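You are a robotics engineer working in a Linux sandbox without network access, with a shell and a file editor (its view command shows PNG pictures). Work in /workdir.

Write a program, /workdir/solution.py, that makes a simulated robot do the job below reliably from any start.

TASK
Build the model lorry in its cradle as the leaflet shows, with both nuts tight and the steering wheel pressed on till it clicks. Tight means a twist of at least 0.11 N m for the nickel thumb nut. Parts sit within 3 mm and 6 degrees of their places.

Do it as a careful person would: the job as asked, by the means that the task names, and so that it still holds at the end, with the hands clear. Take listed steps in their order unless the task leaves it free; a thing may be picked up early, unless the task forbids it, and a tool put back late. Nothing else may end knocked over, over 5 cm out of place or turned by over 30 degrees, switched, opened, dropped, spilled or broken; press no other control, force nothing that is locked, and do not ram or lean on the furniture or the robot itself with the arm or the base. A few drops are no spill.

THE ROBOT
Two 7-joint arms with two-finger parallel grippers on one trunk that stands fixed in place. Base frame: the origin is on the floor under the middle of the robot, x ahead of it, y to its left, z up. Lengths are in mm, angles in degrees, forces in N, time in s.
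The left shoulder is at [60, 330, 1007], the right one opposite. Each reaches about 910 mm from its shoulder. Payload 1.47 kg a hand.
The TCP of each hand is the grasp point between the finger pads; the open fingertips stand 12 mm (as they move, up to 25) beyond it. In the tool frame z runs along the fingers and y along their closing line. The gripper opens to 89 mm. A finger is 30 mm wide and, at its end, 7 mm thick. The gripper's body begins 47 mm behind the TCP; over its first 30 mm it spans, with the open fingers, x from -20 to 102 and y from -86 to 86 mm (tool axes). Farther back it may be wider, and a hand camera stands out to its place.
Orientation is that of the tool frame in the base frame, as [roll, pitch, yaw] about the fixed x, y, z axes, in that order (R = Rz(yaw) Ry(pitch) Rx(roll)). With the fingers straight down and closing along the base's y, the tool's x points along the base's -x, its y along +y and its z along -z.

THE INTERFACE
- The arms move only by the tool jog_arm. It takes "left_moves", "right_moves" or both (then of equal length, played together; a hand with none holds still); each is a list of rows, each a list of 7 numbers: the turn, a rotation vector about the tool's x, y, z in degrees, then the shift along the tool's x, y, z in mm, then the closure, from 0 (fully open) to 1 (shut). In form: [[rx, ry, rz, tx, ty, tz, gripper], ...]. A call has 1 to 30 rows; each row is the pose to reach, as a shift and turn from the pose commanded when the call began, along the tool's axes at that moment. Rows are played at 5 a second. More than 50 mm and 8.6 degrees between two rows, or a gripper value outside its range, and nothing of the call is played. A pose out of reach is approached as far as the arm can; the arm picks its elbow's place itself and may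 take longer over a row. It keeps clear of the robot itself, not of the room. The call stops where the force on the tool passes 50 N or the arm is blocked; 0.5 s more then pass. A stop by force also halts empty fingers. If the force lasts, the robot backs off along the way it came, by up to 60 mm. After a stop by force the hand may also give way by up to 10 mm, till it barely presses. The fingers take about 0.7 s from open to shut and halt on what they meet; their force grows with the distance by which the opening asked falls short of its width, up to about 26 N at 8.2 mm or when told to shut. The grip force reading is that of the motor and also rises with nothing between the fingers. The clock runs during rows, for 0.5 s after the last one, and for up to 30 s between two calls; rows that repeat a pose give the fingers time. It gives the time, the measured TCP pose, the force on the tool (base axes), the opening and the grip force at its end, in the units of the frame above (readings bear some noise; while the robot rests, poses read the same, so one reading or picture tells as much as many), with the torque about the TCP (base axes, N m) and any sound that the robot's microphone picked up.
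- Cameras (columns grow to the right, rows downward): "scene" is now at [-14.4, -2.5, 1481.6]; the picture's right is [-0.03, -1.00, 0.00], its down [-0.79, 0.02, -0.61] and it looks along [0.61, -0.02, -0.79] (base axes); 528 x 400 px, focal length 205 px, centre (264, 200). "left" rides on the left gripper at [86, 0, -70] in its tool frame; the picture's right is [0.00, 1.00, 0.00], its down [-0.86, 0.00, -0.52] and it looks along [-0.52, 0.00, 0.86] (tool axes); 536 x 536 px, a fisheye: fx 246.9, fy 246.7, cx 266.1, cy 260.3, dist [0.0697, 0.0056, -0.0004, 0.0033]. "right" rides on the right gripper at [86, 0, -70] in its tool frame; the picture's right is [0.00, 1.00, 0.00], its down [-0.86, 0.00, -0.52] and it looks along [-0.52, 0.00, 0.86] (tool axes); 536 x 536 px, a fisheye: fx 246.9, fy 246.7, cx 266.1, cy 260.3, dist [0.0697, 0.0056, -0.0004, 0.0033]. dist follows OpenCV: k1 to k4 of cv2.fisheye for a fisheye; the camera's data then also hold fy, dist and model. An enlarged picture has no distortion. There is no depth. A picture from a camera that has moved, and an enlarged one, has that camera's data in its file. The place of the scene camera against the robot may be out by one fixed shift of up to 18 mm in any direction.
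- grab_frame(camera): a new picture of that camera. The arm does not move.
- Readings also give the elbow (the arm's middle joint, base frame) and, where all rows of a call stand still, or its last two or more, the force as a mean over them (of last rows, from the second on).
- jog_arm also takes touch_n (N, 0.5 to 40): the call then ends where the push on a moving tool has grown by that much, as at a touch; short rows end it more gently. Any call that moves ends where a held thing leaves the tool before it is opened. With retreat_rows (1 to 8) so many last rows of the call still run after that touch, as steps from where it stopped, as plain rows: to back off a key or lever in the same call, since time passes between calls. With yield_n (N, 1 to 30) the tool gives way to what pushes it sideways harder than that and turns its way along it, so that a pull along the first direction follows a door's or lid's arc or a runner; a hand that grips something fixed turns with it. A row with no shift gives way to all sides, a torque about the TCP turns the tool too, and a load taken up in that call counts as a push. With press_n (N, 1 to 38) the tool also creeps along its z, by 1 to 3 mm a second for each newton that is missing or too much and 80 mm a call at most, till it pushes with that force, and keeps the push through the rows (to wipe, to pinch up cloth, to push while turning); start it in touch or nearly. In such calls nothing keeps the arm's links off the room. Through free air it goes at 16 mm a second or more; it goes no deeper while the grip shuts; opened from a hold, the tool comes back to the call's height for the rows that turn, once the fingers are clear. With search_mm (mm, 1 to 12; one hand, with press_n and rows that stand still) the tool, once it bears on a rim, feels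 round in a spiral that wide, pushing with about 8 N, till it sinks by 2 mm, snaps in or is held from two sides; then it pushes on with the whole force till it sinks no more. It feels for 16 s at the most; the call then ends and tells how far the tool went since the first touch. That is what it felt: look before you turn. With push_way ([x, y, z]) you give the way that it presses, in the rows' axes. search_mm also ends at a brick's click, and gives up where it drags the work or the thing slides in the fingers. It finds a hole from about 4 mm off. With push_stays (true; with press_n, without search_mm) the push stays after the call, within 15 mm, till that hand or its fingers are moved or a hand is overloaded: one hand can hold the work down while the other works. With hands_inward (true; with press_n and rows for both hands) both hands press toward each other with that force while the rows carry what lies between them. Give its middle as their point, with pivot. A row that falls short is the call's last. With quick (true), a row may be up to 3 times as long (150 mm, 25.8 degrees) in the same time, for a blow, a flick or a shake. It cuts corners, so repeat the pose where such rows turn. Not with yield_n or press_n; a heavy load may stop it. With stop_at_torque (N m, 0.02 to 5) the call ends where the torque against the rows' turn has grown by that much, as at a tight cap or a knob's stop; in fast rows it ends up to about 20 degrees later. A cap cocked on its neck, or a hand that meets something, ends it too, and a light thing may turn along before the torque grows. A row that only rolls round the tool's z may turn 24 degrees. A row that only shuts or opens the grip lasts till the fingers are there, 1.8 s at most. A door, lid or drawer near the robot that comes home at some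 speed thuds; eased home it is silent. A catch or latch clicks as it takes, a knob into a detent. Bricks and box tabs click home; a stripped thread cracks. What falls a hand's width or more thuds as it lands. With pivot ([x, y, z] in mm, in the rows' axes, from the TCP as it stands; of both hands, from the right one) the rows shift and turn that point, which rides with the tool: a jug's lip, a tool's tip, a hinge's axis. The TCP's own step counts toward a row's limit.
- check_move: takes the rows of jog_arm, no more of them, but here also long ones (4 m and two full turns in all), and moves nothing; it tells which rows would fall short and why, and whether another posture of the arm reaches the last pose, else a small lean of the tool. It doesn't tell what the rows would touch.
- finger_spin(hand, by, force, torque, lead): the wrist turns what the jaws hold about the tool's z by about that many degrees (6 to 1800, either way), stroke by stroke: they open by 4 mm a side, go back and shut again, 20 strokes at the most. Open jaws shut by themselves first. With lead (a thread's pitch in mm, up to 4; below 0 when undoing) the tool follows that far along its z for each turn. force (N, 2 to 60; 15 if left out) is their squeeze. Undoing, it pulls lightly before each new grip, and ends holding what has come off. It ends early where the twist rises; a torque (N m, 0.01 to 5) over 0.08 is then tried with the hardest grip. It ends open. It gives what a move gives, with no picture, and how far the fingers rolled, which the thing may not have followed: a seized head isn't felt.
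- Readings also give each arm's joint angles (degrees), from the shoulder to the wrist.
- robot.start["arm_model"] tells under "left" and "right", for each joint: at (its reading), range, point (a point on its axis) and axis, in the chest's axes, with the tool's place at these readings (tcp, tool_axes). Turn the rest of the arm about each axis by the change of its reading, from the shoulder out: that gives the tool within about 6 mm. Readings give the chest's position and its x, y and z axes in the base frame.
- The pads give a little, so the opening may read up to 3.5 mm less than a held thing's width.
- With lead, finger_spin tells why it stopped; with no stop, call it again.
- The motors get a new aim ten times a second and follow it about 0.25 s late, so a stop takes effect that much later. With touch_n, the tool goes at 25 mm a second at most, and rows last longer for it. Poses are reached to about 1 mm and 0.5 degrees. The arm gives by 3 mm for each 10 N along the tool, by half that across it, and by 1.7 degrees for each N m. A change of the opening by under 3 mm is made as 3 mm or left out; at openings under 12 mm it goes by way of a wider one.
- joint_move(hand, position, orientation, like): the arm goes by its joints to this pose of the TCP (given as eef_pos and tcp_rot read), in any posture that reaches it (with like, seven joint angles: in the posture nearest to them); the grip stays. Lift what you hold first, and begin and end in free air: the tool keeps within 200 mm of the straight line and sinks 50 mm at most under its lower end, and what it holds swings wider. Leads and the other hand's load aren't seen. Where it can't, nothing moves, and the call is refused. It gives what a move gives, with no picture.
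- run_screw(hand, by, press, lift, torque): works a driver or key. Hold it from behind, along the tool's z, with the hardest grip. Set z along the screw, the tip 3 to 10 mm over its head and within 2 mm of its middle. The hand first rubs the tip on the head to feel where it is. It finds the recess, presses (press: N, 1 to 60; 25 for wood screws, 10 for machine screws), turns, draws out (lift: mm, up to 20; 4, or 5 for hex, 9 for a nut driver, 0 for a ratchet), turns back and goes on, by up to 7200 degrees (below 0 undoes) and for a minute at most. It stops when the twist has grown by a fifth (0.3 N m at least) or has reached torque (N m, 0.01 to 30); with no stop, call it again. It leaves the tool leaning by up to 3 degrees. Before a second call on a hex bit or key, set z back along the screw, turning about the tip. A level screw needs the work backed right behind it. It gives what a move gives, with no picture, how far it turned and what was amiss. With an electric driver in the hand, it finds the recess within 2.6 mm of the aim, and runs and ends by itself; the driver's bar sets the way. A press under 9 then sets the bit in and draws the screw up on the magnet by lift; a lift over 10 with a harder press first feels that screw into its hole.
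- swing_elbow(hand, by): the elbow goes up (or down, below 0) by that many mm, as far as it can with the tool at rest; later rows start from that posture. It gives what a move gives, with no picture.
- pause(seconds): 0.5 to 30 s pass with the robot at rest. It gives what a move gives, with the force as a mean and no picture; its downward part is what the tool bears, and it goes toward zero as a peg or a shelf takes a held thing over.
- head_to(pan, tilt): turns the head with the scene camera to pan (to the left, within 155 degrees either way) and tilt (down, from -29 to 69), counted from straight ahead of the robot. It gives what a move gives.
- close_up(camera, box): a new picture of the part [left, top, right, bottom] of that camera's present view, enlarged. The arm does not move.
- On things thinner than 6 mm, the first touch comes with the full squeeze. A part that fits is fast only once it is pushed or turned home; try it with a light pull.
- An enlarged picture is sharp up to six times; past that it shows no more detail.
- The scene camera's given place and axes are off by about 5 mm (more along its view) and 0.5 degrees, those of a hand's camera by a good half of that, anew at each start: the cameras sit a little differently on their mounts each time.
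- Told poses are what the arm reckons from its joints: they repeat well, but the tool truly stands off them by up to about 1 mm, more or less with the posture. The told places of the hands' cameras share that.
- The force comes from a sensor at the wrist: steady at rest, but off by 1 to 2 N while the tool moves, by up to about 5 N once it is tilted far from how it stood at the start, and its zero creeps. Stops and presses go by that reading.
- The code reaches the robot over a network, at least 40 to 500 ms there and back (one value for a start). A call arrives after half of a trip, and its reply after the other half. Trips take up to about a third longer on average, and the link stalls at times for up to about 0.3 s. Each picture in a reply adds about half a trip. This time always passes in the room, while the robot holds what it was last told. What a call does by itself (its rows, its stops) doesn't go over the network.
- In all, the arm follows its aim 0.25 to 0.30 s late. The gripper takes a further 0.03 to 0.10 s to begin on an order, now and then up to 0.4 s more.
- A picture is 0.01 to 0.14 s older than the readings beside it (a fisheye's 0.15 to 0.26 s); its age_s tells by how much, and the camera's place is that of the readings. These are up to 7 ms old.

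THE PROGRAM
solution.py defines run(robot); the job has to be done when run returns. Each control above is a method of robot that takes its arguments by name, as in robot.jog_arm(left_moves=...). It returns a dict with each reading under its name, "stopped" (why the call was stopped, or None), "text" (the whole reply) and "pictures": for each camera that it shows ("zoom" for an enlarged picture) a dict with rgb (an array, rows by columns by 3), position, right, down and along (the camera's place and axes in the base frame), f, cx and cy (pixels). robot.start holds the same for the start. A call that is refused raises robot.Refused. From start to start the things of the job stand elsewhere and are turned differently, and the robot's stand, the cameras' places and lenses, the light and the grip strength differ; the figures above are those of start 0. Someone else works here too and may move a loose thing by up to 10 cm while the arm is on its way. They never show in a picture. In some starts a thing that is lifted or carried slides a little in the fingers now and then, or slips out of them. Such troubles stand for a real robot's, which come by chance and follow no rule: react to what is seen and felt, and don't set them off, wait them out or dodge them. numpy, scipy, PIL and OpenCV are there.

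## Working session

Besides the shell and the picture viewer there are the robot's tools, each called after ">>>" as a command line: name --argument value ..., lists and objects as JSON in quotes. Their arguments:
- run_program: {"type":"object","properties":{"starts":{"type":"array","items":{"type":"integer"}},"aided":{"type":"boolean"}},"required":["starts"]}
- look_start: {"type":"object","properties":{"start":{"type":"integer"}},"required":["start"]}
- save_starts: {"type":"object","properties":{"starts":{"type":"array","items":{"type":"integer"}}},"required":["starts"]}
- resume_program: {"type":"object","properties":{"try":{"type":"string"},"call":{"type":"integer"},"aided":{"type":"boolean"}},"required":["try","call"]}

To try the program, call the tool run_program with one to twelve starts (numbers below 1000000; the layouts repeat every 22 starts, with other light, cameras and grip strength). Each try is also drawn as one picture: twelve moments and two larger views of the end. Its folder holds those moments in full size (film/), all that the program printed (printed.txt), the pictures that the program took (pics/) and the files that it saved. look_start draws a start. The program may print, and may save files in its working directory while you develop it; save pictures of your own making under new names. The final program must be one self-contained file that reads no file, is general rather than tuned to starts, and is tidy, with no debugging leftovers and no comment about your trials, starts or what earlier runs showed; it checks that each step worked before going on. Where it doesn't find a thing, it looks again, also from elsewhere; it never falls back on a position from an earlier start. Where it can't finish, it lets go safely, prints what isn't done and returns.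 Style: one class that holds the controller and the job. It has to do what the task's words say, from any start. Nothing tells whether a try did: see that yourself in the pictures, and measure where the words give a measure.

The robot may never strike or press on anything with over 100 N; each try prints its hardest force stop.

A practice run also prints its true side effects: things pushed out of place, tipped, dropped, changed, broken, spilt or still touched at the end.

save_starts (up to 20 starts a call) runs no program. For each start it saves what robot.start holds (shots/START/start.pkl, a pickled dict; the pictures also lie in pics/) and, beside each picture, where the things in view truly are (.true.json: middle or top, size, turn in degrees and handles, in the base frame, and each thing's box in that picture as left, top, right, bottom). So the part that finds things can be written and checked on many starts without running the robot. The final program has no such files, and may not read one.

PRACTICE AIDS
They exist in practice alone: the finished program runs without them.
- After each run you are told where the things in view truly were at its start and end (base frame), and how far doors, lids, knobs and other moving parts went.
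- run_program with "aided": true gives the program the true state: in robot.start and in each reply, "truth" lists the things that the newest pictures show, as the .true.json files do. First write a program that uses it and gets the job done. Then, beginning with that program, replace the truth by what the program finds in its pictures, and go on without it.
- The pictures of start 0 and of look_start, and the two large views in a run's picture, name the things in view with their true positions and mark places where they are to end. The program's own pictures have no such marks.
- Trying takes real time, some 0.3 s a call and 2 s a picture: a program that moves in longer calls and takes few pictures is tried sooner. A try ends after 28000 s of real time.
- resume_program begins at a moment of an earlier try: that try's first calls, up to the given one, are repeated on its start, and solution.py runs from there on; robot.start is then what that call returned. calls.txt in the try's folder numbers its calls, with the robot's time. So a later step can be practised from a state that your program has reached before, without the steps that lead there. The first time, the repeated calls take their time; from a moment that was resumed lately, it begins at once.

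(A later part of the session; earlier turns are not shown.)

```bash
cd /workdir; cat src/3_see.py src/4_plan.py
```

```text
# ---------------------------------------------------------------- finding things in pictures

def lattice(xs, ys, z):
    return np.stack([*np.meshgrid(xs, ys), np.full((len(ys), len(xs)), float(z))], -1)


def sampled(view, image, points):
    """The values of an image that belongs to a view, at a 2-D array of points; 0 outside the picture."""
    pixels = project(view, points.reshape(-1, 3)).reshape(*points.shape[:2], 2)
    return cv2.remap(image, pixels.astype(np.float32), None, cv2.INTER_LINEAR)


def oblong_mask(half_length, half_width, yaw, size):
    x, y = moved(flat(yaw=-yaw), lattice(*[np.arange(-size, size + 1)] * 2, 0))[..., :2].transpose(2, 0, 1)
    return (np.clip(half_length - abs(x) + 0.5, 0, 1) * np.clip(half_width - abs(y) + 0.5, 0, 1)).astype(np.float32)


def spot_cradle(views, below):
    """The likeliest pose of a wooden oblong of the cradle's size on a green top, some way under a height."""
    xs, ys, best, found = np.arange(100, 1000, 5), np.arange(-800, 800, 5), 0, None
    evidence = [np.float32(cv2.inRange(tints, *COLOURS["wood"]) / 255 - bare) for tints, bare in map(tints_of, views)]
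    for z in below - np.arange(150, 480, 15):
        plan = sum(sampled(view, image, lattice(xs, ys, z)) for view, image in zip(views, evidence))
        for yaw in range(0, 180, 6):
            inside = oblong_mask(108 / 5, 52 / 5, yaw, 28)
            ring = oblong_mask(120 / 5, 64 / 5, yaw, 28) - inside
            _, score, _, (i, j) = cv2.minMaxLoc(cv2.filter2D(plan, -1, inside / inside.sum() - ring / ring.sum()))
            if score > best:
                best, found = score, flat(xs[i], ys[j], z - 10, yaw)
    return found


# Bounds of (red / green, blue / green, brightness), as logarithms of their ratios to the table top's.
COLOURS = {
    "black": ((0.10, 0.03, -3.0), (0.35, 0.25, -0.25)),
    "purple": ((0.26, 0.22, -3.0), (0.70, 0.80, 3.0)),
    "red": ((0.45, -0.10, -3.0), (2.50, 0.25, 3.0)),
    "wood": ((0.30, -0.60, -3.0), (0.70, 0.05, 3.0)),
    "brass": ((0.10, -0.90, -3.0), (0.50, -0.16, 3.0)),
    "cream": ((0.13, -0.17, -0.8), (0.33, 0.22, 3.0)),
    "teal": ((-1.0, 0.07, -3.0), (0.04, 0.26, 3.0)),
    "nickel": ((0.12, 0.07, -0.2), (0.32, 0.27, 3.0)),
}


def disc(diameter):
    return cv2.getStructuringElement(cv2.MORPH_ELLIPSE, (int(diameter) | 1,) * 2)


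def tints_of(view):
    """Each pixel's colour against the table top's, and the mask of the bare top."""
    logs = np.log(cv2.blur(view.rgb.astype(np.float32), (3, 3)) + 15)
    green = (abs(logs @ (-0.5, 1, -0.5) - 0.21) < 0.09) & (abs(logs @ (1, 0, -1)) < 0.4)
    red, middle, blue = cv2.split(logs - np.median(logs[green] if green.any() else logs[0], axis=0))
    tints = cv2.merge([red - middle, blue - middle, (red + middle + blue) / 3])
    greyness = np.clip(0.77 * tints[..., 0] + 0.64 * tints[..., 1], -0.06, 0.07)
    return tints, np.hypot(tints[..., 0] - 0.77 * greyness, tints[..., 1] - 0.64 * greyness) < 0.06


def silhouette(view, shape, T, corner=(0, 0), size=None):
    """The mask of a shape in a view, or in a window of it."""
    mask = np.zeros(view.rgb.shape[:2] if size is None else size, np.uint8)
    for solid in shape.solids:
        pixels = np.rint((project(view, moved(T, solid)) - corner) * 8).astype(np.int32)
        cv2.fillConvexPoly(mask, cv2.convexHull(pixels), 1, shift=3)
    return mask


def outline_match(view, evidence, shape, T, reach):
    """How well the shape's silhouette fits the evidence, and its pose, shifted by up to `reach` mm to fit best."""
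    middle = moved(T, shape.corners.mean(0))
    scale = view.fx / ((middle - view.pose[:3, 3]) @ view.pose[:3, 2])
    pixels, margin, slack = project(view, moved(T, shape.corners)), int(4 * scale) + 1, int(reach * scale)
    corner = pixels.min(0).astype(int) - margin
    size = pixels.max(0).astype(int) + margin - corner + 2
    inside = silhouette(view, shape, T, corner, size[::-1])
    ring = cv2.dilate(inside, disc(2 * margin)) - inside
    template = inside / max(inside.sum(), 1) - ring / max(ring.sum(), 1)
    window = cv2.warpAffine(evidence, np.c_[np.eye(2), slack - corner], tuple(size + 2 * slack), borderValue=0.25)
    _, score, _, place = cv2.minMaxLoc(cv2.matchTemplate(window, template.astype(np.float32), cv2.TM_CCORR))
    return score, flat(*(on_level(view, project(view, [middle]) + place - slack, middle[2])[0] - middle)) @ T


def make_thing(kind, T, score=1.0):
    return SimpleNamespace(kind=kind, pose=T, score=score, seat=None, done=False, home=None)


def sightings(view, kinds, level):
    """All that looks like one of the kinds standing on the table: things with a pose and a score."""
    tints, bare = tints_of(view)
    scale = view.fx / (view.pose[2, 3] - level)
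    small = cv2.resize(cv2.medianBlur((~bare).astype(np.uint8), 5), None, fx=0.25, fy=0.25, interpolation=cv2.INTER_NEAREST)
    bulky = cv2.resize(cv2.morphologyEx(small, cv2.MORPH_OPEN, disc(150 * scale / 4)), bare.shape[::-1])
    found = []
    for kind in kinds:
        colour = cv2.inRange(tints, *COLOURS[kind.colour]) // 255
        evidence = (0.5 * colour + 0.5 * ~bare).astype(np.float32)
        seeds = cv2.morphologyEx(cv2.medianBlur(colour, 3) * (1 - bulky), cv2.MORPH_CLOSE, disc(4 * scale))
        _, _, stats, centres = cv2.connectedComponentsWithStats(seeds)
        extent = np.ptp(kind.shape.corners, axis=0)
        radius = np.hypot(*extent[:2]) / 2
        for area, centre in zip(stats[1:, cv2.CC_STAT_AREA] / scale ** 2, centres[1:]):
            if not 0.05 * extent[0] * extent[1] < area < 40 * radius ** 2:
                continue
            x, y, _ = on_level(view, centre, level + extent[2] / 2)[0]
            yaws = np.arange(0, kind.period, np.clip(300 / radius, 6, 15))
            matches = sorted((outline_match(view, evidence, kind.shape, flat(x, y, level, yaw), radius + 4) for yaw in yaws),
                             key=lambda match: -match[0])
            others = [m for m in matches if abs(wrap(yaw_of(m[1]) - yaw_of(matches[0][1]), kind.period)) > 60]
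            for match, T in matches[:1] + others[:1]:
                if match > max(0.35, 0.8 * matches[0][0]):
                    _, T = outline_match(view, evidence, kind.shape, T, 6)
                    T, _ = search(kind.shape, T, [view], (3, 3, 0, 0, 0, 8 * (kind.period > 90)), pitch=0.8)
                    T, score = refine(kind.shape, T, [view], (2, 2, 0, 0, 0, 4), grain=0.4)
                    match, _ = outline_match(view, evidence, kind.shape, T, 0)
                    found.append(make_thing(kind, T, match * (score + 0.3)))
    return found


def overlap(one, other):
    """The share of the smaller one's footprint that two things have in common."""
    hulls = [cv2.convexHull(moved(thing.pose, thing.kind.shape.corners)[:, :2].astype(np.float32)) for thing in (one, other)]
    return cv2.intersectConvexConvex(*hulls)[0] / min(map(cv2.contourArea, hulls))


def lay_of_the_table(views, things, middle, cell=8):
    """Points that bound whatever stands on the table besides the things, and points well inside its free top."""
    xs, ys = (np.arange(-700, 701, cell) + middle[i] for i in (0, 1))
    bare = [cv2.morphologyEx(tints_of(view)[1].astype(np.uint8), cv2.MORPH_OPEN, disc(7)) for view in views]
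    known = [np.max([silhouette(view, thing.kind.shape, thing.pose) for thing in things], axis=0) for view in views]
    explained = [a | cv2.dilate(b, disc(11 if view.dist is None else 5)) for a, b, view in zip(bare, known, views)]

    def shown(masks, z):
        points = lattice(xs, ys, z)
        return np.max([sampled(view, 255 * mask, points) > 250 for view, mask in zip(views, masks)], axis=0).astype(np.uint8)

    _, labels = cv2.connectedComponents(cv2.morphologyEx(shown(bare, middle[2]), cv2.MORPH_OPEN, disc(3)))
    main = np.argwhere(labels == np.bincount(labels[labels > 0]).argmax())[:, ::-1].astype(np.float32)
    table = cv2.fillConvexPoly(np.zeros(labels.shape, np.uint8), np.rint(cv2.boxPoints(cv2.minAreaRect(main))).astype(np.int32), 1)
    standing = cv2.morphologyEx(cv2.erode(table, disc(5)) * (1 - shown(explained, middle[2])), cv2.MORPH_OPEN, disc(3))
    free = lattice(xs, ys, middle[2])[cv2.erode(table * (1 - standing), disc(11)) > 0]
    points = []
    for z in middle[2] + np.arange(cell, 330, cell):
        above = standing * (1 - shown(explained, z))
        points.append(lattice(xs, ys, z)[standing > cv2.erode(above, disc(3))])
        standing = above
    return np.vstack(points), free


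# ---------------------------------------------------------------- hands and holds

HANDS = ("left", "right")
FULL_OPENING = 89.0
CAMERA_MOUNT = pose((86.3, 0, -70.2), (0, -31.13, 0)) @ flat(yaw=90)


def tool_pose(position, yaw, lean=0.0, side=0.0):
    """The tool pointing down with its camera side towards yaw; lean swings the fingertips that way."""
    T = flat(*position)
    T[:3, :3] = Rotation.from_euler("xyz", (180 + side, -lean, yaw), degrees=True).as_matrix()
    return T


def angles_of(tool):
    roll, pitch, yaw = Rotation.from_matrix(tool[:3, :3]).as_euler("xyz", degrees=True)
    return np.array([yaw, -pitch, wrap(roll - 180)])


def heading(vector):
    return np.degrees(np.arctan2(vector[..., 1], vector[..., 0]))


def gap_between(one, other):
    """The distance and the angle between two poses."""
    return np.linalg.norm(one[:3, 3] - other[:3, 3]), np.linalg.norm(turn_of(one @ inverse(other)))


def between(start, end, step=45.0, turn=7.5):
    """Poses along the straight way from start to end, no farther apart than step and turn."""
    shift, spin = end[:3, 3] - start[:3, 3], turn_of(end @ inverse(start))
    count = int(max(np.linalg.norm(shift) / step, np.linalg.norm(spin) / turn)) + 1
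    return [nudged(start, np.r_[shift, spin] * i / count) for i in range(1, count + 1)]


def stretch_of(shoulder, tools):
    """How far the wrist is from the shoulder for tool poses; the straight arm gives 649."""
    offset = tools[..., :3, 3] - 247 * tools[..., :3, 2] - shoulder
    along = (offset * tools[..., :3, 2]).sum(-1)
    return np.hypot(along, np.sqrt((offset ** 2).sum(-1) - along ** 2) - 76)


def strain_of(shoulder, tools):
    """How awkward tool poses are for an arm; infinite where it cannot take them and lift from them."""
    stretch = np.maximum(stretch_of(shoulder, tools), stretch_of(shoulder - 45 * UP, tools))
    wrist = tools[..., :3, 3] - 247 * tools[..., :3, 2] - shoulder
    near = np.minimum(*(np.linalg.norm(v[..., :2], axis=-1) for v in (wrist, tools[..., :3, 3] - shoulder)))
    roll = abs(wrap(heading(tools[..., :3, 0]) - heading(wrist)))
    tilt = np.degrees(np.arccos(np.clip(-tools[..., 2, 2], -1, 1)))
    strain = tilt / 12 + (np.maximum(stretch - 600, 0) + np.maximum(roll - 115, 0) + np.maximum(280 - near, 0) / 2) / 25
    return np.where((stretch < 642) & (near > 210) & (roll < 160) & (tilt < 76), strain, np.inf)


def tip_of(opening):
    """How far the fingertips stand beyond the TCP."""
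    return np.interp(opening, (0, 8, 22, 36, 49, 62, 75, 89), (24.5, 25.4, 25.4, 24.7, 23.3, 21, 17.4, 12))


def opening_for(width):
    return max(width + 8, 13)


def hand_boxes(inner, outer):
    """Boxes (x0, x1, y0, y1, z0, z1) round the hand's half on +y, for jaws between two openings. Fingers first."""
    tip = tip_of(inner)
    fingers = [(-15, 15, inner / 2, outer / 2 + thick, tip_of(outer) - high, tip - low)
               for low, high, thick in ((0, 17, 7), (17, 39, 11.5), (39, 50, 16), (50, 60, 30))]
    return np.array([*fingers, (-22, 22, 0, 68 + 0.23 * outer, -115, tip - 60), (-24, 108, 0, 28, -120, -44),
                     (-46, 46, 0, 55, -170, -70), (-55, 55, 0, 55, -310, -170)])


def hand_screen(opening):
    """The parts of the hand that can hide things from its camera."""
    solids = mirrored([box(*bounds) for bounds in hand_boxes(opening + 0.4, opening + 0.4)[:4]], "y")
    solids += [box(-16, 16, -80, 80, -70, tip_of(opening) - 60), box(-38, 38, -50, 50, -120, -47)]
    return SimpleNamespace(solids=solids, planes=[planes_of(solid) for solid in solids])


def gaps_to(tools, boxes, points):
    """The distances of points from the hand's boxes; either the tool poses or the points may be many."""
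    local = np.einsum("...i,...ij->...j", points - tools[..., :3, 3], tools[..., :3, :3])[..., None, :]
    local[..., 1] = abs(local[..., 1])
    gaps = np.maximum(np.maximum(boxes[:, ::2] - local, local - boxes[:, 1::2]), 0)
    return np.sqrt(np.einsum("...i,...i", gaps, gaps).min(-1))


def nearest_to(tool, boxes, cloud):
    """The distance from the hand's boxes to the nearest of the points, up to 20, and that point."""
    local = (cloud - tool[:3, 3]) @ tool[:3, :3]
    local[:, 1] = abs(local[:, 1])
    near = cloud[((local > boxes[:, ::2].min(0) - 20) & (local < boxes[:, 1::2].max(0) + 20)).all(1)]
    gaps = gaps_to(tool, boxes, near)
    return (min(gaps.min(), 20), near[gaps.argmin()]) if len(near) else (20, None)


def clearance(tool, boxes, cloud):
    return nearest_to(tool, boxes, cloud)[0]


def lowest_of(tools, boxes):
    """The height of the boxes' lowest corner for tool poses."""
    corners = np.vstack([box(x0, x1, -y1, y1, z0, z1) for x0, x1, _, y1, z0, z1 in boxes])
    return (tools[..., 2, :3] @ corners.T).min(-1) + tools[..., 2, 3]


def thinned(cloud, middle):
    """Fewer points, the more so the farther they are from the middle; the highest of each cell stays."""
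    cloud = cloud[np.argsort(-cloud[:, 2])]
    cell = 2.0 ** np.searchsorted((45, 70, 130), np.linalg.norm(cloud[:, :2] - middle[:2], axis=1))
    keys = np.floor(cloud / cell[:, None] / (1.3, 1.3, 3)) @ (1, 4096, 4096 ** 2) + cell * 4096 ** 3
    return cloud[np.unique(keys, return_index=True)[1]]


def holds_of(kind, yaw, width):
    """Tool poses in the thing's frame that pinch it across a width, and how poor a hold each of them is."""
    cloud, across = kind.shape.cloud, flat(yaw=yaw)[:3, 0]
    face = cloud[abs(cloud @ across - width / 2) < 0.35]
    face = face[np.unique(np.round(face / 2), axis=0, return_index=True)[1]]
    poses, costs = [], []
    for camera_side, lean in itertools.product((yaw - 90, yaw + 90), range(-180, 180, 10)):
        T = tool_pose((0, 0, 0), camera_side, lean)
        spots, middle = face @ T[:3, [0, 2]], kind.middle @ T[:3, [0, 2]]
        tips = lattice(middle[0] + np.arange(-30, 31, 2), np.arange(spots[:, 1].min() + 2, spots[:, 1].max() + 7), 0)
        tips = tips.reshape(-1, 3)[:, :2]
        depth, aside = tips[:, 1:] - spots[:, 1], tips[:, :1] - spots[:, 0]
        inset = np.minimum(np.minimum(depth, 35 - depth), 15 - abs(aside))
        good = inset.max(1) > 2
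        tips, inset = tips[good], inset[good]
        share = (inset > 0) / (inset > 0).sum(1, keepdims=True)
        centre = share @ spots
        spread = np.sqrt(np.maximum(share @ (spots ** 2).sum(1) - (centre ** 2).sum(1), 0))
        lever = abs((centre - middle) @ (flat(yaw=camera_side)[:3, 0] @ T[:3, [0, 2]]))
        costs.append(0.6 * np.maximum(7 - inset.max(1), 0) + lever / 12 + 6 / (1 + spread)
                     + abs(tips[:, 0] - centre[:, 0]) / 15 + np.maximum(tips[:, 1] - centre[:, 1] - 10, 0) / 30)
        poses.append(np.repeat([T], len(tips), axis=0))
        poses[-1][:, :3, 3] = (tips - (0, tip_of(width))) @ T[:3, [0, 2]].T
    poses, costs = np.concatenate(poses), np.concatenate(costs)
    return poses[costs < costs.min() + 5], costs[costs < costs.min() + 5]


def cheapest(costs, sides, limit):
    """The hold whose cost, with the strain and crowding on each side, is least and under the limit.

    A side is (tool poses by hold and choice, strains, room so far, boxes, cloud). Each point found to be
    in the way of one candidate is tried on all the others. Gives the cost, the hold and its choices.
    """
    while True:
        burdens = [np.where(room > 1.4, strains + np.maximum(6 / np.maximum(room, 1) - 0.5, 0), np.inf)
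                   for _, strains, room, _, _ in sides]
        totals = costs + sum(burden.min(1) for burden in burdens)
        hold = totals.argmin()
        if totals[hold] >= limit:
            return None
        choices, settled = [burden[hold].argmin() for burden in burdens], True
        for (tools, _, room, boxes, cloud), choice, burden in zip(sides, choices, burdens):
            gap, point = nearest_to(tools[hold, choice], boxes, cloud)
            if gap < 0.97 * min(room[hold, choice], 12):
                alive = (totals - burden.min(1).clip(max=1e6))[:, None] + burden < limit
                room[alive] = np.minimum(room[alive], gaps_to(tools[alive], boxes, point))
                settled = False
        if settled:
            return totals[hold], hold, choices
```

```bash
cd /workdir; cat src/5_class.py src/6_survey.py
```

```text
def view_of(picture):
    T = flat(*picture["position"])
    T[:3, :3] = Rotation.from_matrix(np.array([picture[name] for name in ("right", "down", "along")]).T).as_matrix()
    return SimpleNamespace(rgb=picture["rgb"], pose=T, fx=picture["f"], fy=picture.get("fy", picture["f"]),
                           cx=picture["cx"], cy=picture["cy"], dist=picture.get("dist"), screens=[])


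# ---------------------------------------------------------------- the controller and the job

SEEN = 0.33  # the least score of a close fit that counts as seeing a thing
FIRM_TWIST, TEST_TWIST = 0.24, 0.15  # N m: the most that a nut is turned with, and what it must then resist


class Setback(Exception):
    """Something did not go as it should; the text says what."""


class LorryBuilder:
    def __init__(self, robot):
        self.robot = robot
        self.readings = dict(robot.start)
        self.offset = {hand: np.zeros(3) for hand in HANDS}
        self.shoulder = {hand: np.add(robot.start["chest position"], robot.start["arm_model"][hand]["point"][0])
                         for hand in HANDS}
        self.lens = {hand: view_of(robot.start["pictures"][hand]) for hand in HANDS}
        self.mount_error = {hand: np.eye(4) for hand in HANDS}
        self.opening = {hand: FULL_OPENING for hand in HANDS}
        self.busy_hand = None
        self.held = None
        self.cradle = None
        self.things = []
        self.last_seen = None
        self.false_leads = []
        self.others = self.free_top = np.zeros((0, 3))

    # ------------------------------------------------------------ talking to the robot

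    def call(self, name, **arguments):
        try:
            reply = getattr(self.robot, name)(**arguments)
        except self.robot.Refused as refusal:
            raise Setback("%s was refused (%s)" % (name, refusal))
        self.readings.update({"heard": "", **reply})
        return reply

    def tool(self, hand):
        T = flat(*self.readings[hand + "_eef_pos"] + self.offset[hand])
        T[:3, :3] = Rotation.from_euler("xyz", self.readings[hand + "_tcp_rot"], degrees=True).as_matrix()
        return T

    def width(self, hand):
        return self.readings[hand + "_gripper_width"]

    def play(self, hand, poses, opening=None, **options):
        """Go through the poses, in the arm's steps of 1 mm and half a degree; tells whether it got to the last."""
        if opening is not None:
            self.opening[hand] = opening
        closure = float(np.clip(1 - self.opening[hand] / FULL_OPENING, 0, 1))
        for first in range(0, len(poses), 30):
            now = self.tool(hand)
            steps = [(np.round(2 * turn_of(T @ inverse(now))) / 2, np.round(T[:3, 3] - now[:3, 3])) for T in poses[first:first + 30]]
            rows = [[*np.ravel(step @ now[:3, :3]).tolist(), closure] for step in steps]
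            reply = self.call("jog_arm", **{hand + "_moves": rows}, **options)
            if self.held is not None and ("left the tool" in (reply["stopped"] or "") or self.width(hand) < 0.5):
                self.lose(hand)
            if reply["stopped"] or any("out of reach" in key for key in reply):
                return False
        return True

    def lose(self, hand):
        """Note that the held thing has left the fingers."""
        thing, self.held = self.held, None
        thing.pose = self.tool(hand) @ inverse(thing.grip)
        self.forget(thing)
        raise Setback("the %s slipped out of the fingers" % thing.kind.name)

    def follow(self, hand, stations, opening=None, step=45.0, **options):
        """Go from station to station in straight lines."""
        stations = [self.tool(hand), *stations]
        poses = [T for start, end in zip(stations, stations[1:]) for T in between(start, end, step)]
        return self.play(hand, poses + poses[-1:], opening, **options)

    def set_jaws(self, hand, opening):
        self.play(hand, [self.tool(hand)] * 2, opening)

    def picture(self, hand, point=None, size=None):
        """A picture by the hand's camera: all of it, or `size` mm across round a point."""
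        if point is None:
            view = view_of(self.call("grab_frame", camera=hand)["pictures"][hand])
        else:
            lens = SimpleNamespace(**{**vars(self.lens[hand]), "pose": self.tool(hand) @ CAMERA_MOUNT})
            half = np.arctan2(size / 2, np.linalg.norm(point - lens.pose[:3, 3])) * lens.fx
            middle = np.clip(project(lens, [point])[0], half + 45, np.array(lens.rgb.shape[1::-1]) - half - 45)
            corners = [int(round(value)) for value in (*(middle - half), *(middle + half))]
            view = view_of(self.call("close_up", camera=hand, box=corners)["pictures"]["zoom"])
        view.tool = view.pose @ inverse(CAMERA_MOUNT)
        self.offset[hand] = view.tool[:3, 3] - self.readings[hand + "_eef_pos"]
        view.pose = view.pose @ self.mount_error[hand]
        view.screens = [(hand_screen(self.width(hand)), view.tool)]
        return view

    # ------------------------------------------------------------ moving about

    @property
    def level(self):
        return self.cradle.pose[2, 3]

    def bearing(self, hand, point):
        return heading(point - self.shoulder[hand])

    def cloud(self, without=None):
        """Points on all known things but one."""
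        return np.vstack([moved(thing.pose, thing.kind.shape.cloud) for thing in self.things if thing is not without])

    def within_reach(self, hand, tool):
        """The pose, drawn towards or pushed away from the shoulder as far as the arm needs."""
        outward = flat(yaw=self.bearing(hand, tool[:3, 3]))[:3, 0]
        while stretch_of(self.shoulder[hand], tool) > 642 and (tool[:3, 3] - self.shoulder[hand]) @ outward > 300:
            tool = flat(*-3 * outward) @ tool
        while (tool[:3, 3] - 247 * tool[:3, 2] - self.shoulder[hand]) @ outward < 200:
            tool = flat(*3 * outward) @ tool
        return tool

    def sweep(self, hand, start, end):
        """Poses from start to end that keep the wrist away from the end of its roll."""
        roll = self.readings[hand + "_joint angles"][6] * (1 if hand == "left" else -1)
        first, last = angles_of(start), angles_of(end)
        roll += self.bearing(hand, start[:3, 3])
        first[0] = roll + wrap(first[0] - roll)
        last[0] = self.bearing(hand, end[:3, 3]) + wrap(last[0] - self.bearing(hand, end[:3, 3]))
        shift = end[:3, 3] - start[:3, 3]
        count = int(max(np.linalg.norm(shift) / 42, np.linalg.norm(last - first) / 7.5)) + 1
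        return [tool_pose(start[:3, 3] + shift * s, *(first + (last - first) * s)) for s in np.linspace(0, 1, count + 1)]

    def bulk(self, hand, opening):
        """The boxes of the hand and of what it holds."""
        if self.held is None:
            return hand_boxes(*sorted((self.width(hand), opening)))
        corners = moved(inverse(self.held.grip), self.held.kind.shape.corners)
        (x0, y0, z0), (x1, y1, z1) = corners.min(0), corners.max(0)
        return np.vstack([hand_boxes(self.width(hand), self.width(hand)), (x0, x1, 0, max(-y0, y1), z0, z1)])

    def raised_clear(self, hand, tool):
        """The pose, raised till the hand and its load are clear of all things."""
        boxes, cloud = self.bulk(hand, self.opening[hand]), self.cloud(self.held)
        while clearance(self.within_reach(hand, tool), boxes, cloud) < 13:
            tool = flat(z=4) @ tool
        return self.within_reach(hand, tool)

    def travel(self, hand, goal, opening=None, descend=True):
        """Go up, across over the things and round whatever is tall, and down to the goal (or stay above it)."""
        if self.busy_hand not in (None, hand):
            self.park(self.busy_hand)
        self.busy_hand = hand
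        boxes = self.bulk(hand, self.opening[hand] if opening is None else opening)
        way, cloud = self.sweep(hand, self.tool(hand), goal), thinned(self.cloud(self.held), np.full(3, 1e4))
        height = min(way[0][2, 3], goal[2, 3])
        while True:
            raised = [self.within_reach(hand, flat(z=max(height - T[2, 3], 0)) @ T) for T in way]
            if all(clearance(T, boxes, cloud) > 12 and lowest_of(T, boxes) > self.level + 12 for T in raised):
                break
            height += 6
        pulls = np.zeros(len(raised))
        aways = [0.4 * UP - flat(yaw=self.bearing(hand, T[:3, 3]))[:3, 0] for T in raised]
        for i in range(1, len(raised) - 1):
            while clearance(flat(*pulls[i] * aways[i]) @ raised[i], boxes, self.others) < 15 and pulls[i] < 300:
                pulls[i] += 10
        pulls[1:-1] = np.maximum(pulls[1:-1], np.maximum(pulls[2:], pulls[:-2]) - 15)
        stations = [flat(*pull * away) @ T for pull, away, T in zip(pulls, aways, raised)]
        straight_up = [flat(z=min(raised[0][2, 3] - way[0][2, 3], 45)) @ way[0]]
        straight_down = [flat(z=min(raised[-1][2, 3] - goal[2, 3], 45)) @ goal]
        if not self.follow(hand, straight_up) or not self.follow(hand, stations + straight_down + [goal] * descend, opening):
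            raise Setback("the %s arm was stopped on its way" % hand)

    def park(self, hand):
        bearing = 20 if hand == "left" else -60
        place = self.shoulder[hand] + flat(yaw=bearing)[:3, 0] * 300
        self.travel(hand, tool_pose((*place[:2], self.level + 360), bearing))
        self.busy_hand = None

    # ------------------------------------------------------------ getting to know the place

    def nearest_hand(self, point):
        return min(HANDS, key=lambda hand: np.linalg.norm(point - self.shoulder[hand]))

    def find_cradle(self):
        views = list(self.lens.values())
        height = min(self.tool(hand)[2, 3] for hand in HANDS)
        for turn in (0, 30, -25):
            if turn:
                for hand in HANDS:
                    bearing = heading(np.array([500, 0]) - self.shoulder[hand][:2]) + turn
                    place = self.shoulder[hand] + flat(yaw=bearing)[:3, 0] * 350
                    self.follow(hand, self.sweep(hand, self.tool(hand), tool_pose((*place[:2], height + 70), bearing, 25)))
                views = [self.picture(hand) for hand in HANDS]
            T, score = self.fit_cradle(spot_cradle(views, height), views)
            LOG('cradle', T[:3, 3], yaw_of(T), score)
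            if score > 0.2:
                self.cradle = make_thing(CRADLE, T)
                self.things = [self.cradle]
                return
        raise Setback("the cradle was not found")

    def fit_cradle(self, guess, views):
        """The cradle's pose and score, trying it both ways round."""
        fits = []
        for way in (guess, guess @ flat(yaw=180)):
            T, _ = search(CRADLE.shape, way, views, (10, 10, 10, 0, 0, 4), pitch=2)
            fits.append(refine(CRADLE.shape, T, views, (5, 5, 5, 0, 0, 3), grain=0.5))
        return max(fits, key=lambda fit: fit[1])

    def overlook(self, hand, point, height=350):
        """Put the hand's camera high over a point of the table."""
        bearing = self.bearing(hand, point)
        place = np.r_[point[:2], self.level + height] - 65 * flat(yaw=bearing)[:3, 0]
        self.travel(hand, self.within_reach(hand, tool_pose(place, bearing, 15)))

    def tiles(self):
        """Points of the table from above which the whole work place is seen."""
        frame = self.cradle.pose @ flat(yaw=180 * (self.cradle.pose[:2, 1] @ self.cradle.pose[:2, 3] > 0))
        return moved(frame, [(245, 70, 10), (245, -210, 10), (-15, -150, 10), (-15, 80, 10), (-275, -130, 10), (-275, 100, 10)])

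    def survey(self):
        """Look over the table, calibrate both cameras and list what there is."""
        for hand in HANDS:
            self.follow(hand, [flat(z=max(self.level + 360 - self.tool(hand)[2, 3], 0)) @ self.tool(hand)])
            self.park(hand)
        first = self.nearest_hand(self.cradle.pose[:3, 3])
        order = sorted(HANDS, key=lambda hand: hand == first)
        views = []
        for hand in order:
            for point in self.tiles():
                if self.nearest_hand(point) == hand:
                    self.overlook(hand, point)
                    views += [(hand, self.picture(hand)), (hand, self.picture(hand, point, 400))]
        pictures = [view for _, view in views]
        self.cradle.pose, _ = self.fit_cradle(self.cradle.pose, pictures[1::2])
        self.others, _ = lay_of_the_table(pictures, self.things, self.cradle.pose[:3, 3])
        for hand in reversed(order):
            self.calibrate(hand)
        for hand, view in views:
            view.pose = view.pose @ self.mount_error[hand]
        self.take_stock(pictures[1::2], LOOSE)
        self.others, self.free_top = lay_of_the_table(pictures, self.things, self.cradle.pose[:3, 3])
        KEEP('survey', (views, self.cradle.pose))

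    def calibrate(self, hand):
        """Find how the hand's camera really sits, from the cradle seen from four sides and one touch on it."""
        middle = moved(self.cradle.pose, (0, 0, 10))
        bearing, corners, fits = self.bearing(hand, middle), box(-108, 108, -52, 52, 0, 10), []
        for roll, height, back in ((-125, 110, 60), (-40, 160, -20), (40, 110, 70), (125, 160, 0)):
            yaw = bearing + roll
            self.travel(hand, self.within_reach(hand, tool_pose(middle + height * UP - back * flat(yaw=yaw)[:3, 0], yaw)))
            view = self.picture(hand, middle, 260)
            T, _ = search(CRADLE.shape, self.cradle.pose, [view], (12, 12, 10, 0, 0, 2), pitch=1.5)
            for grain in (0.5, 0.25, 0.15):
                T, score = refine(CRADLE.shape, T, [view], (3, 3, 3, 1, 1, 1), grain=grain)
            SHOW('cal', view, [(CRADLE.shape, T)], score)
            if score > 0.25:
                fits.append((view.pose, moved(inverse(view.pose) @ T, corners)))
        if len(fits) < 3:
            raise Setback("the %s camera does not show the cradle well enough" % hand)
        level, above = self.level, tool_pose(middle + 42 * UP, bearing + 90)
        if stretch_of(self.shoulder[hand], above) < 640:
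            self.travel(hand, flat(z=60) @ above, 0)
            if not self.follow(hand, [above], touch_n=3) or self.follow(hand, [flat(z=-35) @ above], step=1.5, touch_n=2):
                raise Setback("the cradle is not at the height where it was seen")
            level = self.tool(hand)[2, 3] - tip_of(0) - 10
            self.follow(hand, [flat(z=60) @ above], FULL_OPENING)

        def misfit(x):
            error, cradle = pose(x[:3], x[3:6]), flat(x[6], x[7], level, x[8])
            return np.r_[np.ravel([moved(camera @ error, seen) - moved(cradle, corners) for camera, seen in fits]),
                         x[:6] / (20, 20, 20, 3, 3, 3)]

        x = least_squares(misfit, np.r_[np.zeros(6), middle[:2], yaw_of(self.cradle.pose)], loss="cauchy", f_scale=0.7).x
        LOG('cal', hand, x.round(2), level, 'rms', misfit(x)[:-6].reshape(-1, 3).std(0).round(2))
        self.mount_error[hand] = pose(x[:3], x[3:6])
        if hand == self.nearest_hand(middle):
            self.cradle.pose = flat(x[6], x[7], level, x[8])

    def of_kind(self, *kinds):
        return [thing for thing in self.things if thing.kind in kinds]

    def missing(self, kind):
        return kind.count - len(self.of_kind(kind))

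    def take_stock(self, views, kinds):
        """Add what the views show of the kinds and is not listed yet."""
        found = [thing for view in views for thing in sightings(view, kinds, self.level)]
        for thing, lead in itertools.product(found, self.false_leads):
            thing.score -= 0.08 * (lead.kind is thing.kind and gap_between(lead.pose, thing.pose)[0] < 15)
        for thing in sorted(found, key=lambda thing: -thing.score):
            if thing.score > 0.38 and self.missing(thing.kind) and all(overlap(thing, other) < 0.3 for other in self.things):
                self.things.append(thing)
                LOG('found', thing.kind.name, thing.pose[:3, 3], round(yaw_of(thing.pose), 1), round(thing.score, 2))
                if thing.kind is HOLDER:
                    self.list_boards(thing, views)

    def list_boards(self, holder, views):
        """Find which way round the holder stands, and which of its slots are full."""
        def score(kind, T):
            return sum(refine(kind.shape, T, [view], (1.5, 1.5, 1.5, 0, 0, 1), grain=0.4)[1] for view in views)

        ways = []
        for way in holder.pose @ HOLDER.alike:
            slots = [make_thing(kind, way @ flat(0, y, 4), score(kind, way @ flat(0, y, 4))) for kind, y in BOARDS_IN_HOLDER]
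            slots.sort(key=lambda board: -board.score)
            ways.append([board for kind in BOARDS for board in [b for b in slots if b.kind is kind][:self.missing(kind)]])
        LOG('holder ways', [[round(b.score, 2) for b in boards] for boards in ways])
        self.things += max(ways, key=lambda boards: sum(board.score for board in boards))

    def forget(self, thing):
        """Strike a thing that is not where it was thought to be off the list."""
        self.last_seen = thing.pose[:3, 3]
        self.false_leads.append(thing)
        self.things = [other for other in self.things if other is not thing]

    def look_for(self, kind):
        """Search for a missing thing: where it was last seen, then all over the table."""
        if kind in BOARDS:
            self.things = [thing for thing in self.things if thing.seat is not None or thing.kind not in (HOLDER, *BOARDS)]
        start = self.cradle.pose[:3, 3] if self.last_seen is None else np.r_[self.last_seen[:2], self.level]
        for point in [start, *sorted(self.tiles(), key=lambda tile: np.linalg.norm(tile - start))]:
            hand = self.nearest_hand(point)
            self.overlook(hand, point, 300)
            self.take_stock([self.picture(hand, point, 360)], [HOLDER if kind in BOARDS else kind])
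            if not self.missing(kind):
                return
        if all(thing.seat is not None for thing in self.of_kind(kind)):
            raise Setback("a %s was not found" % kind.name)
```

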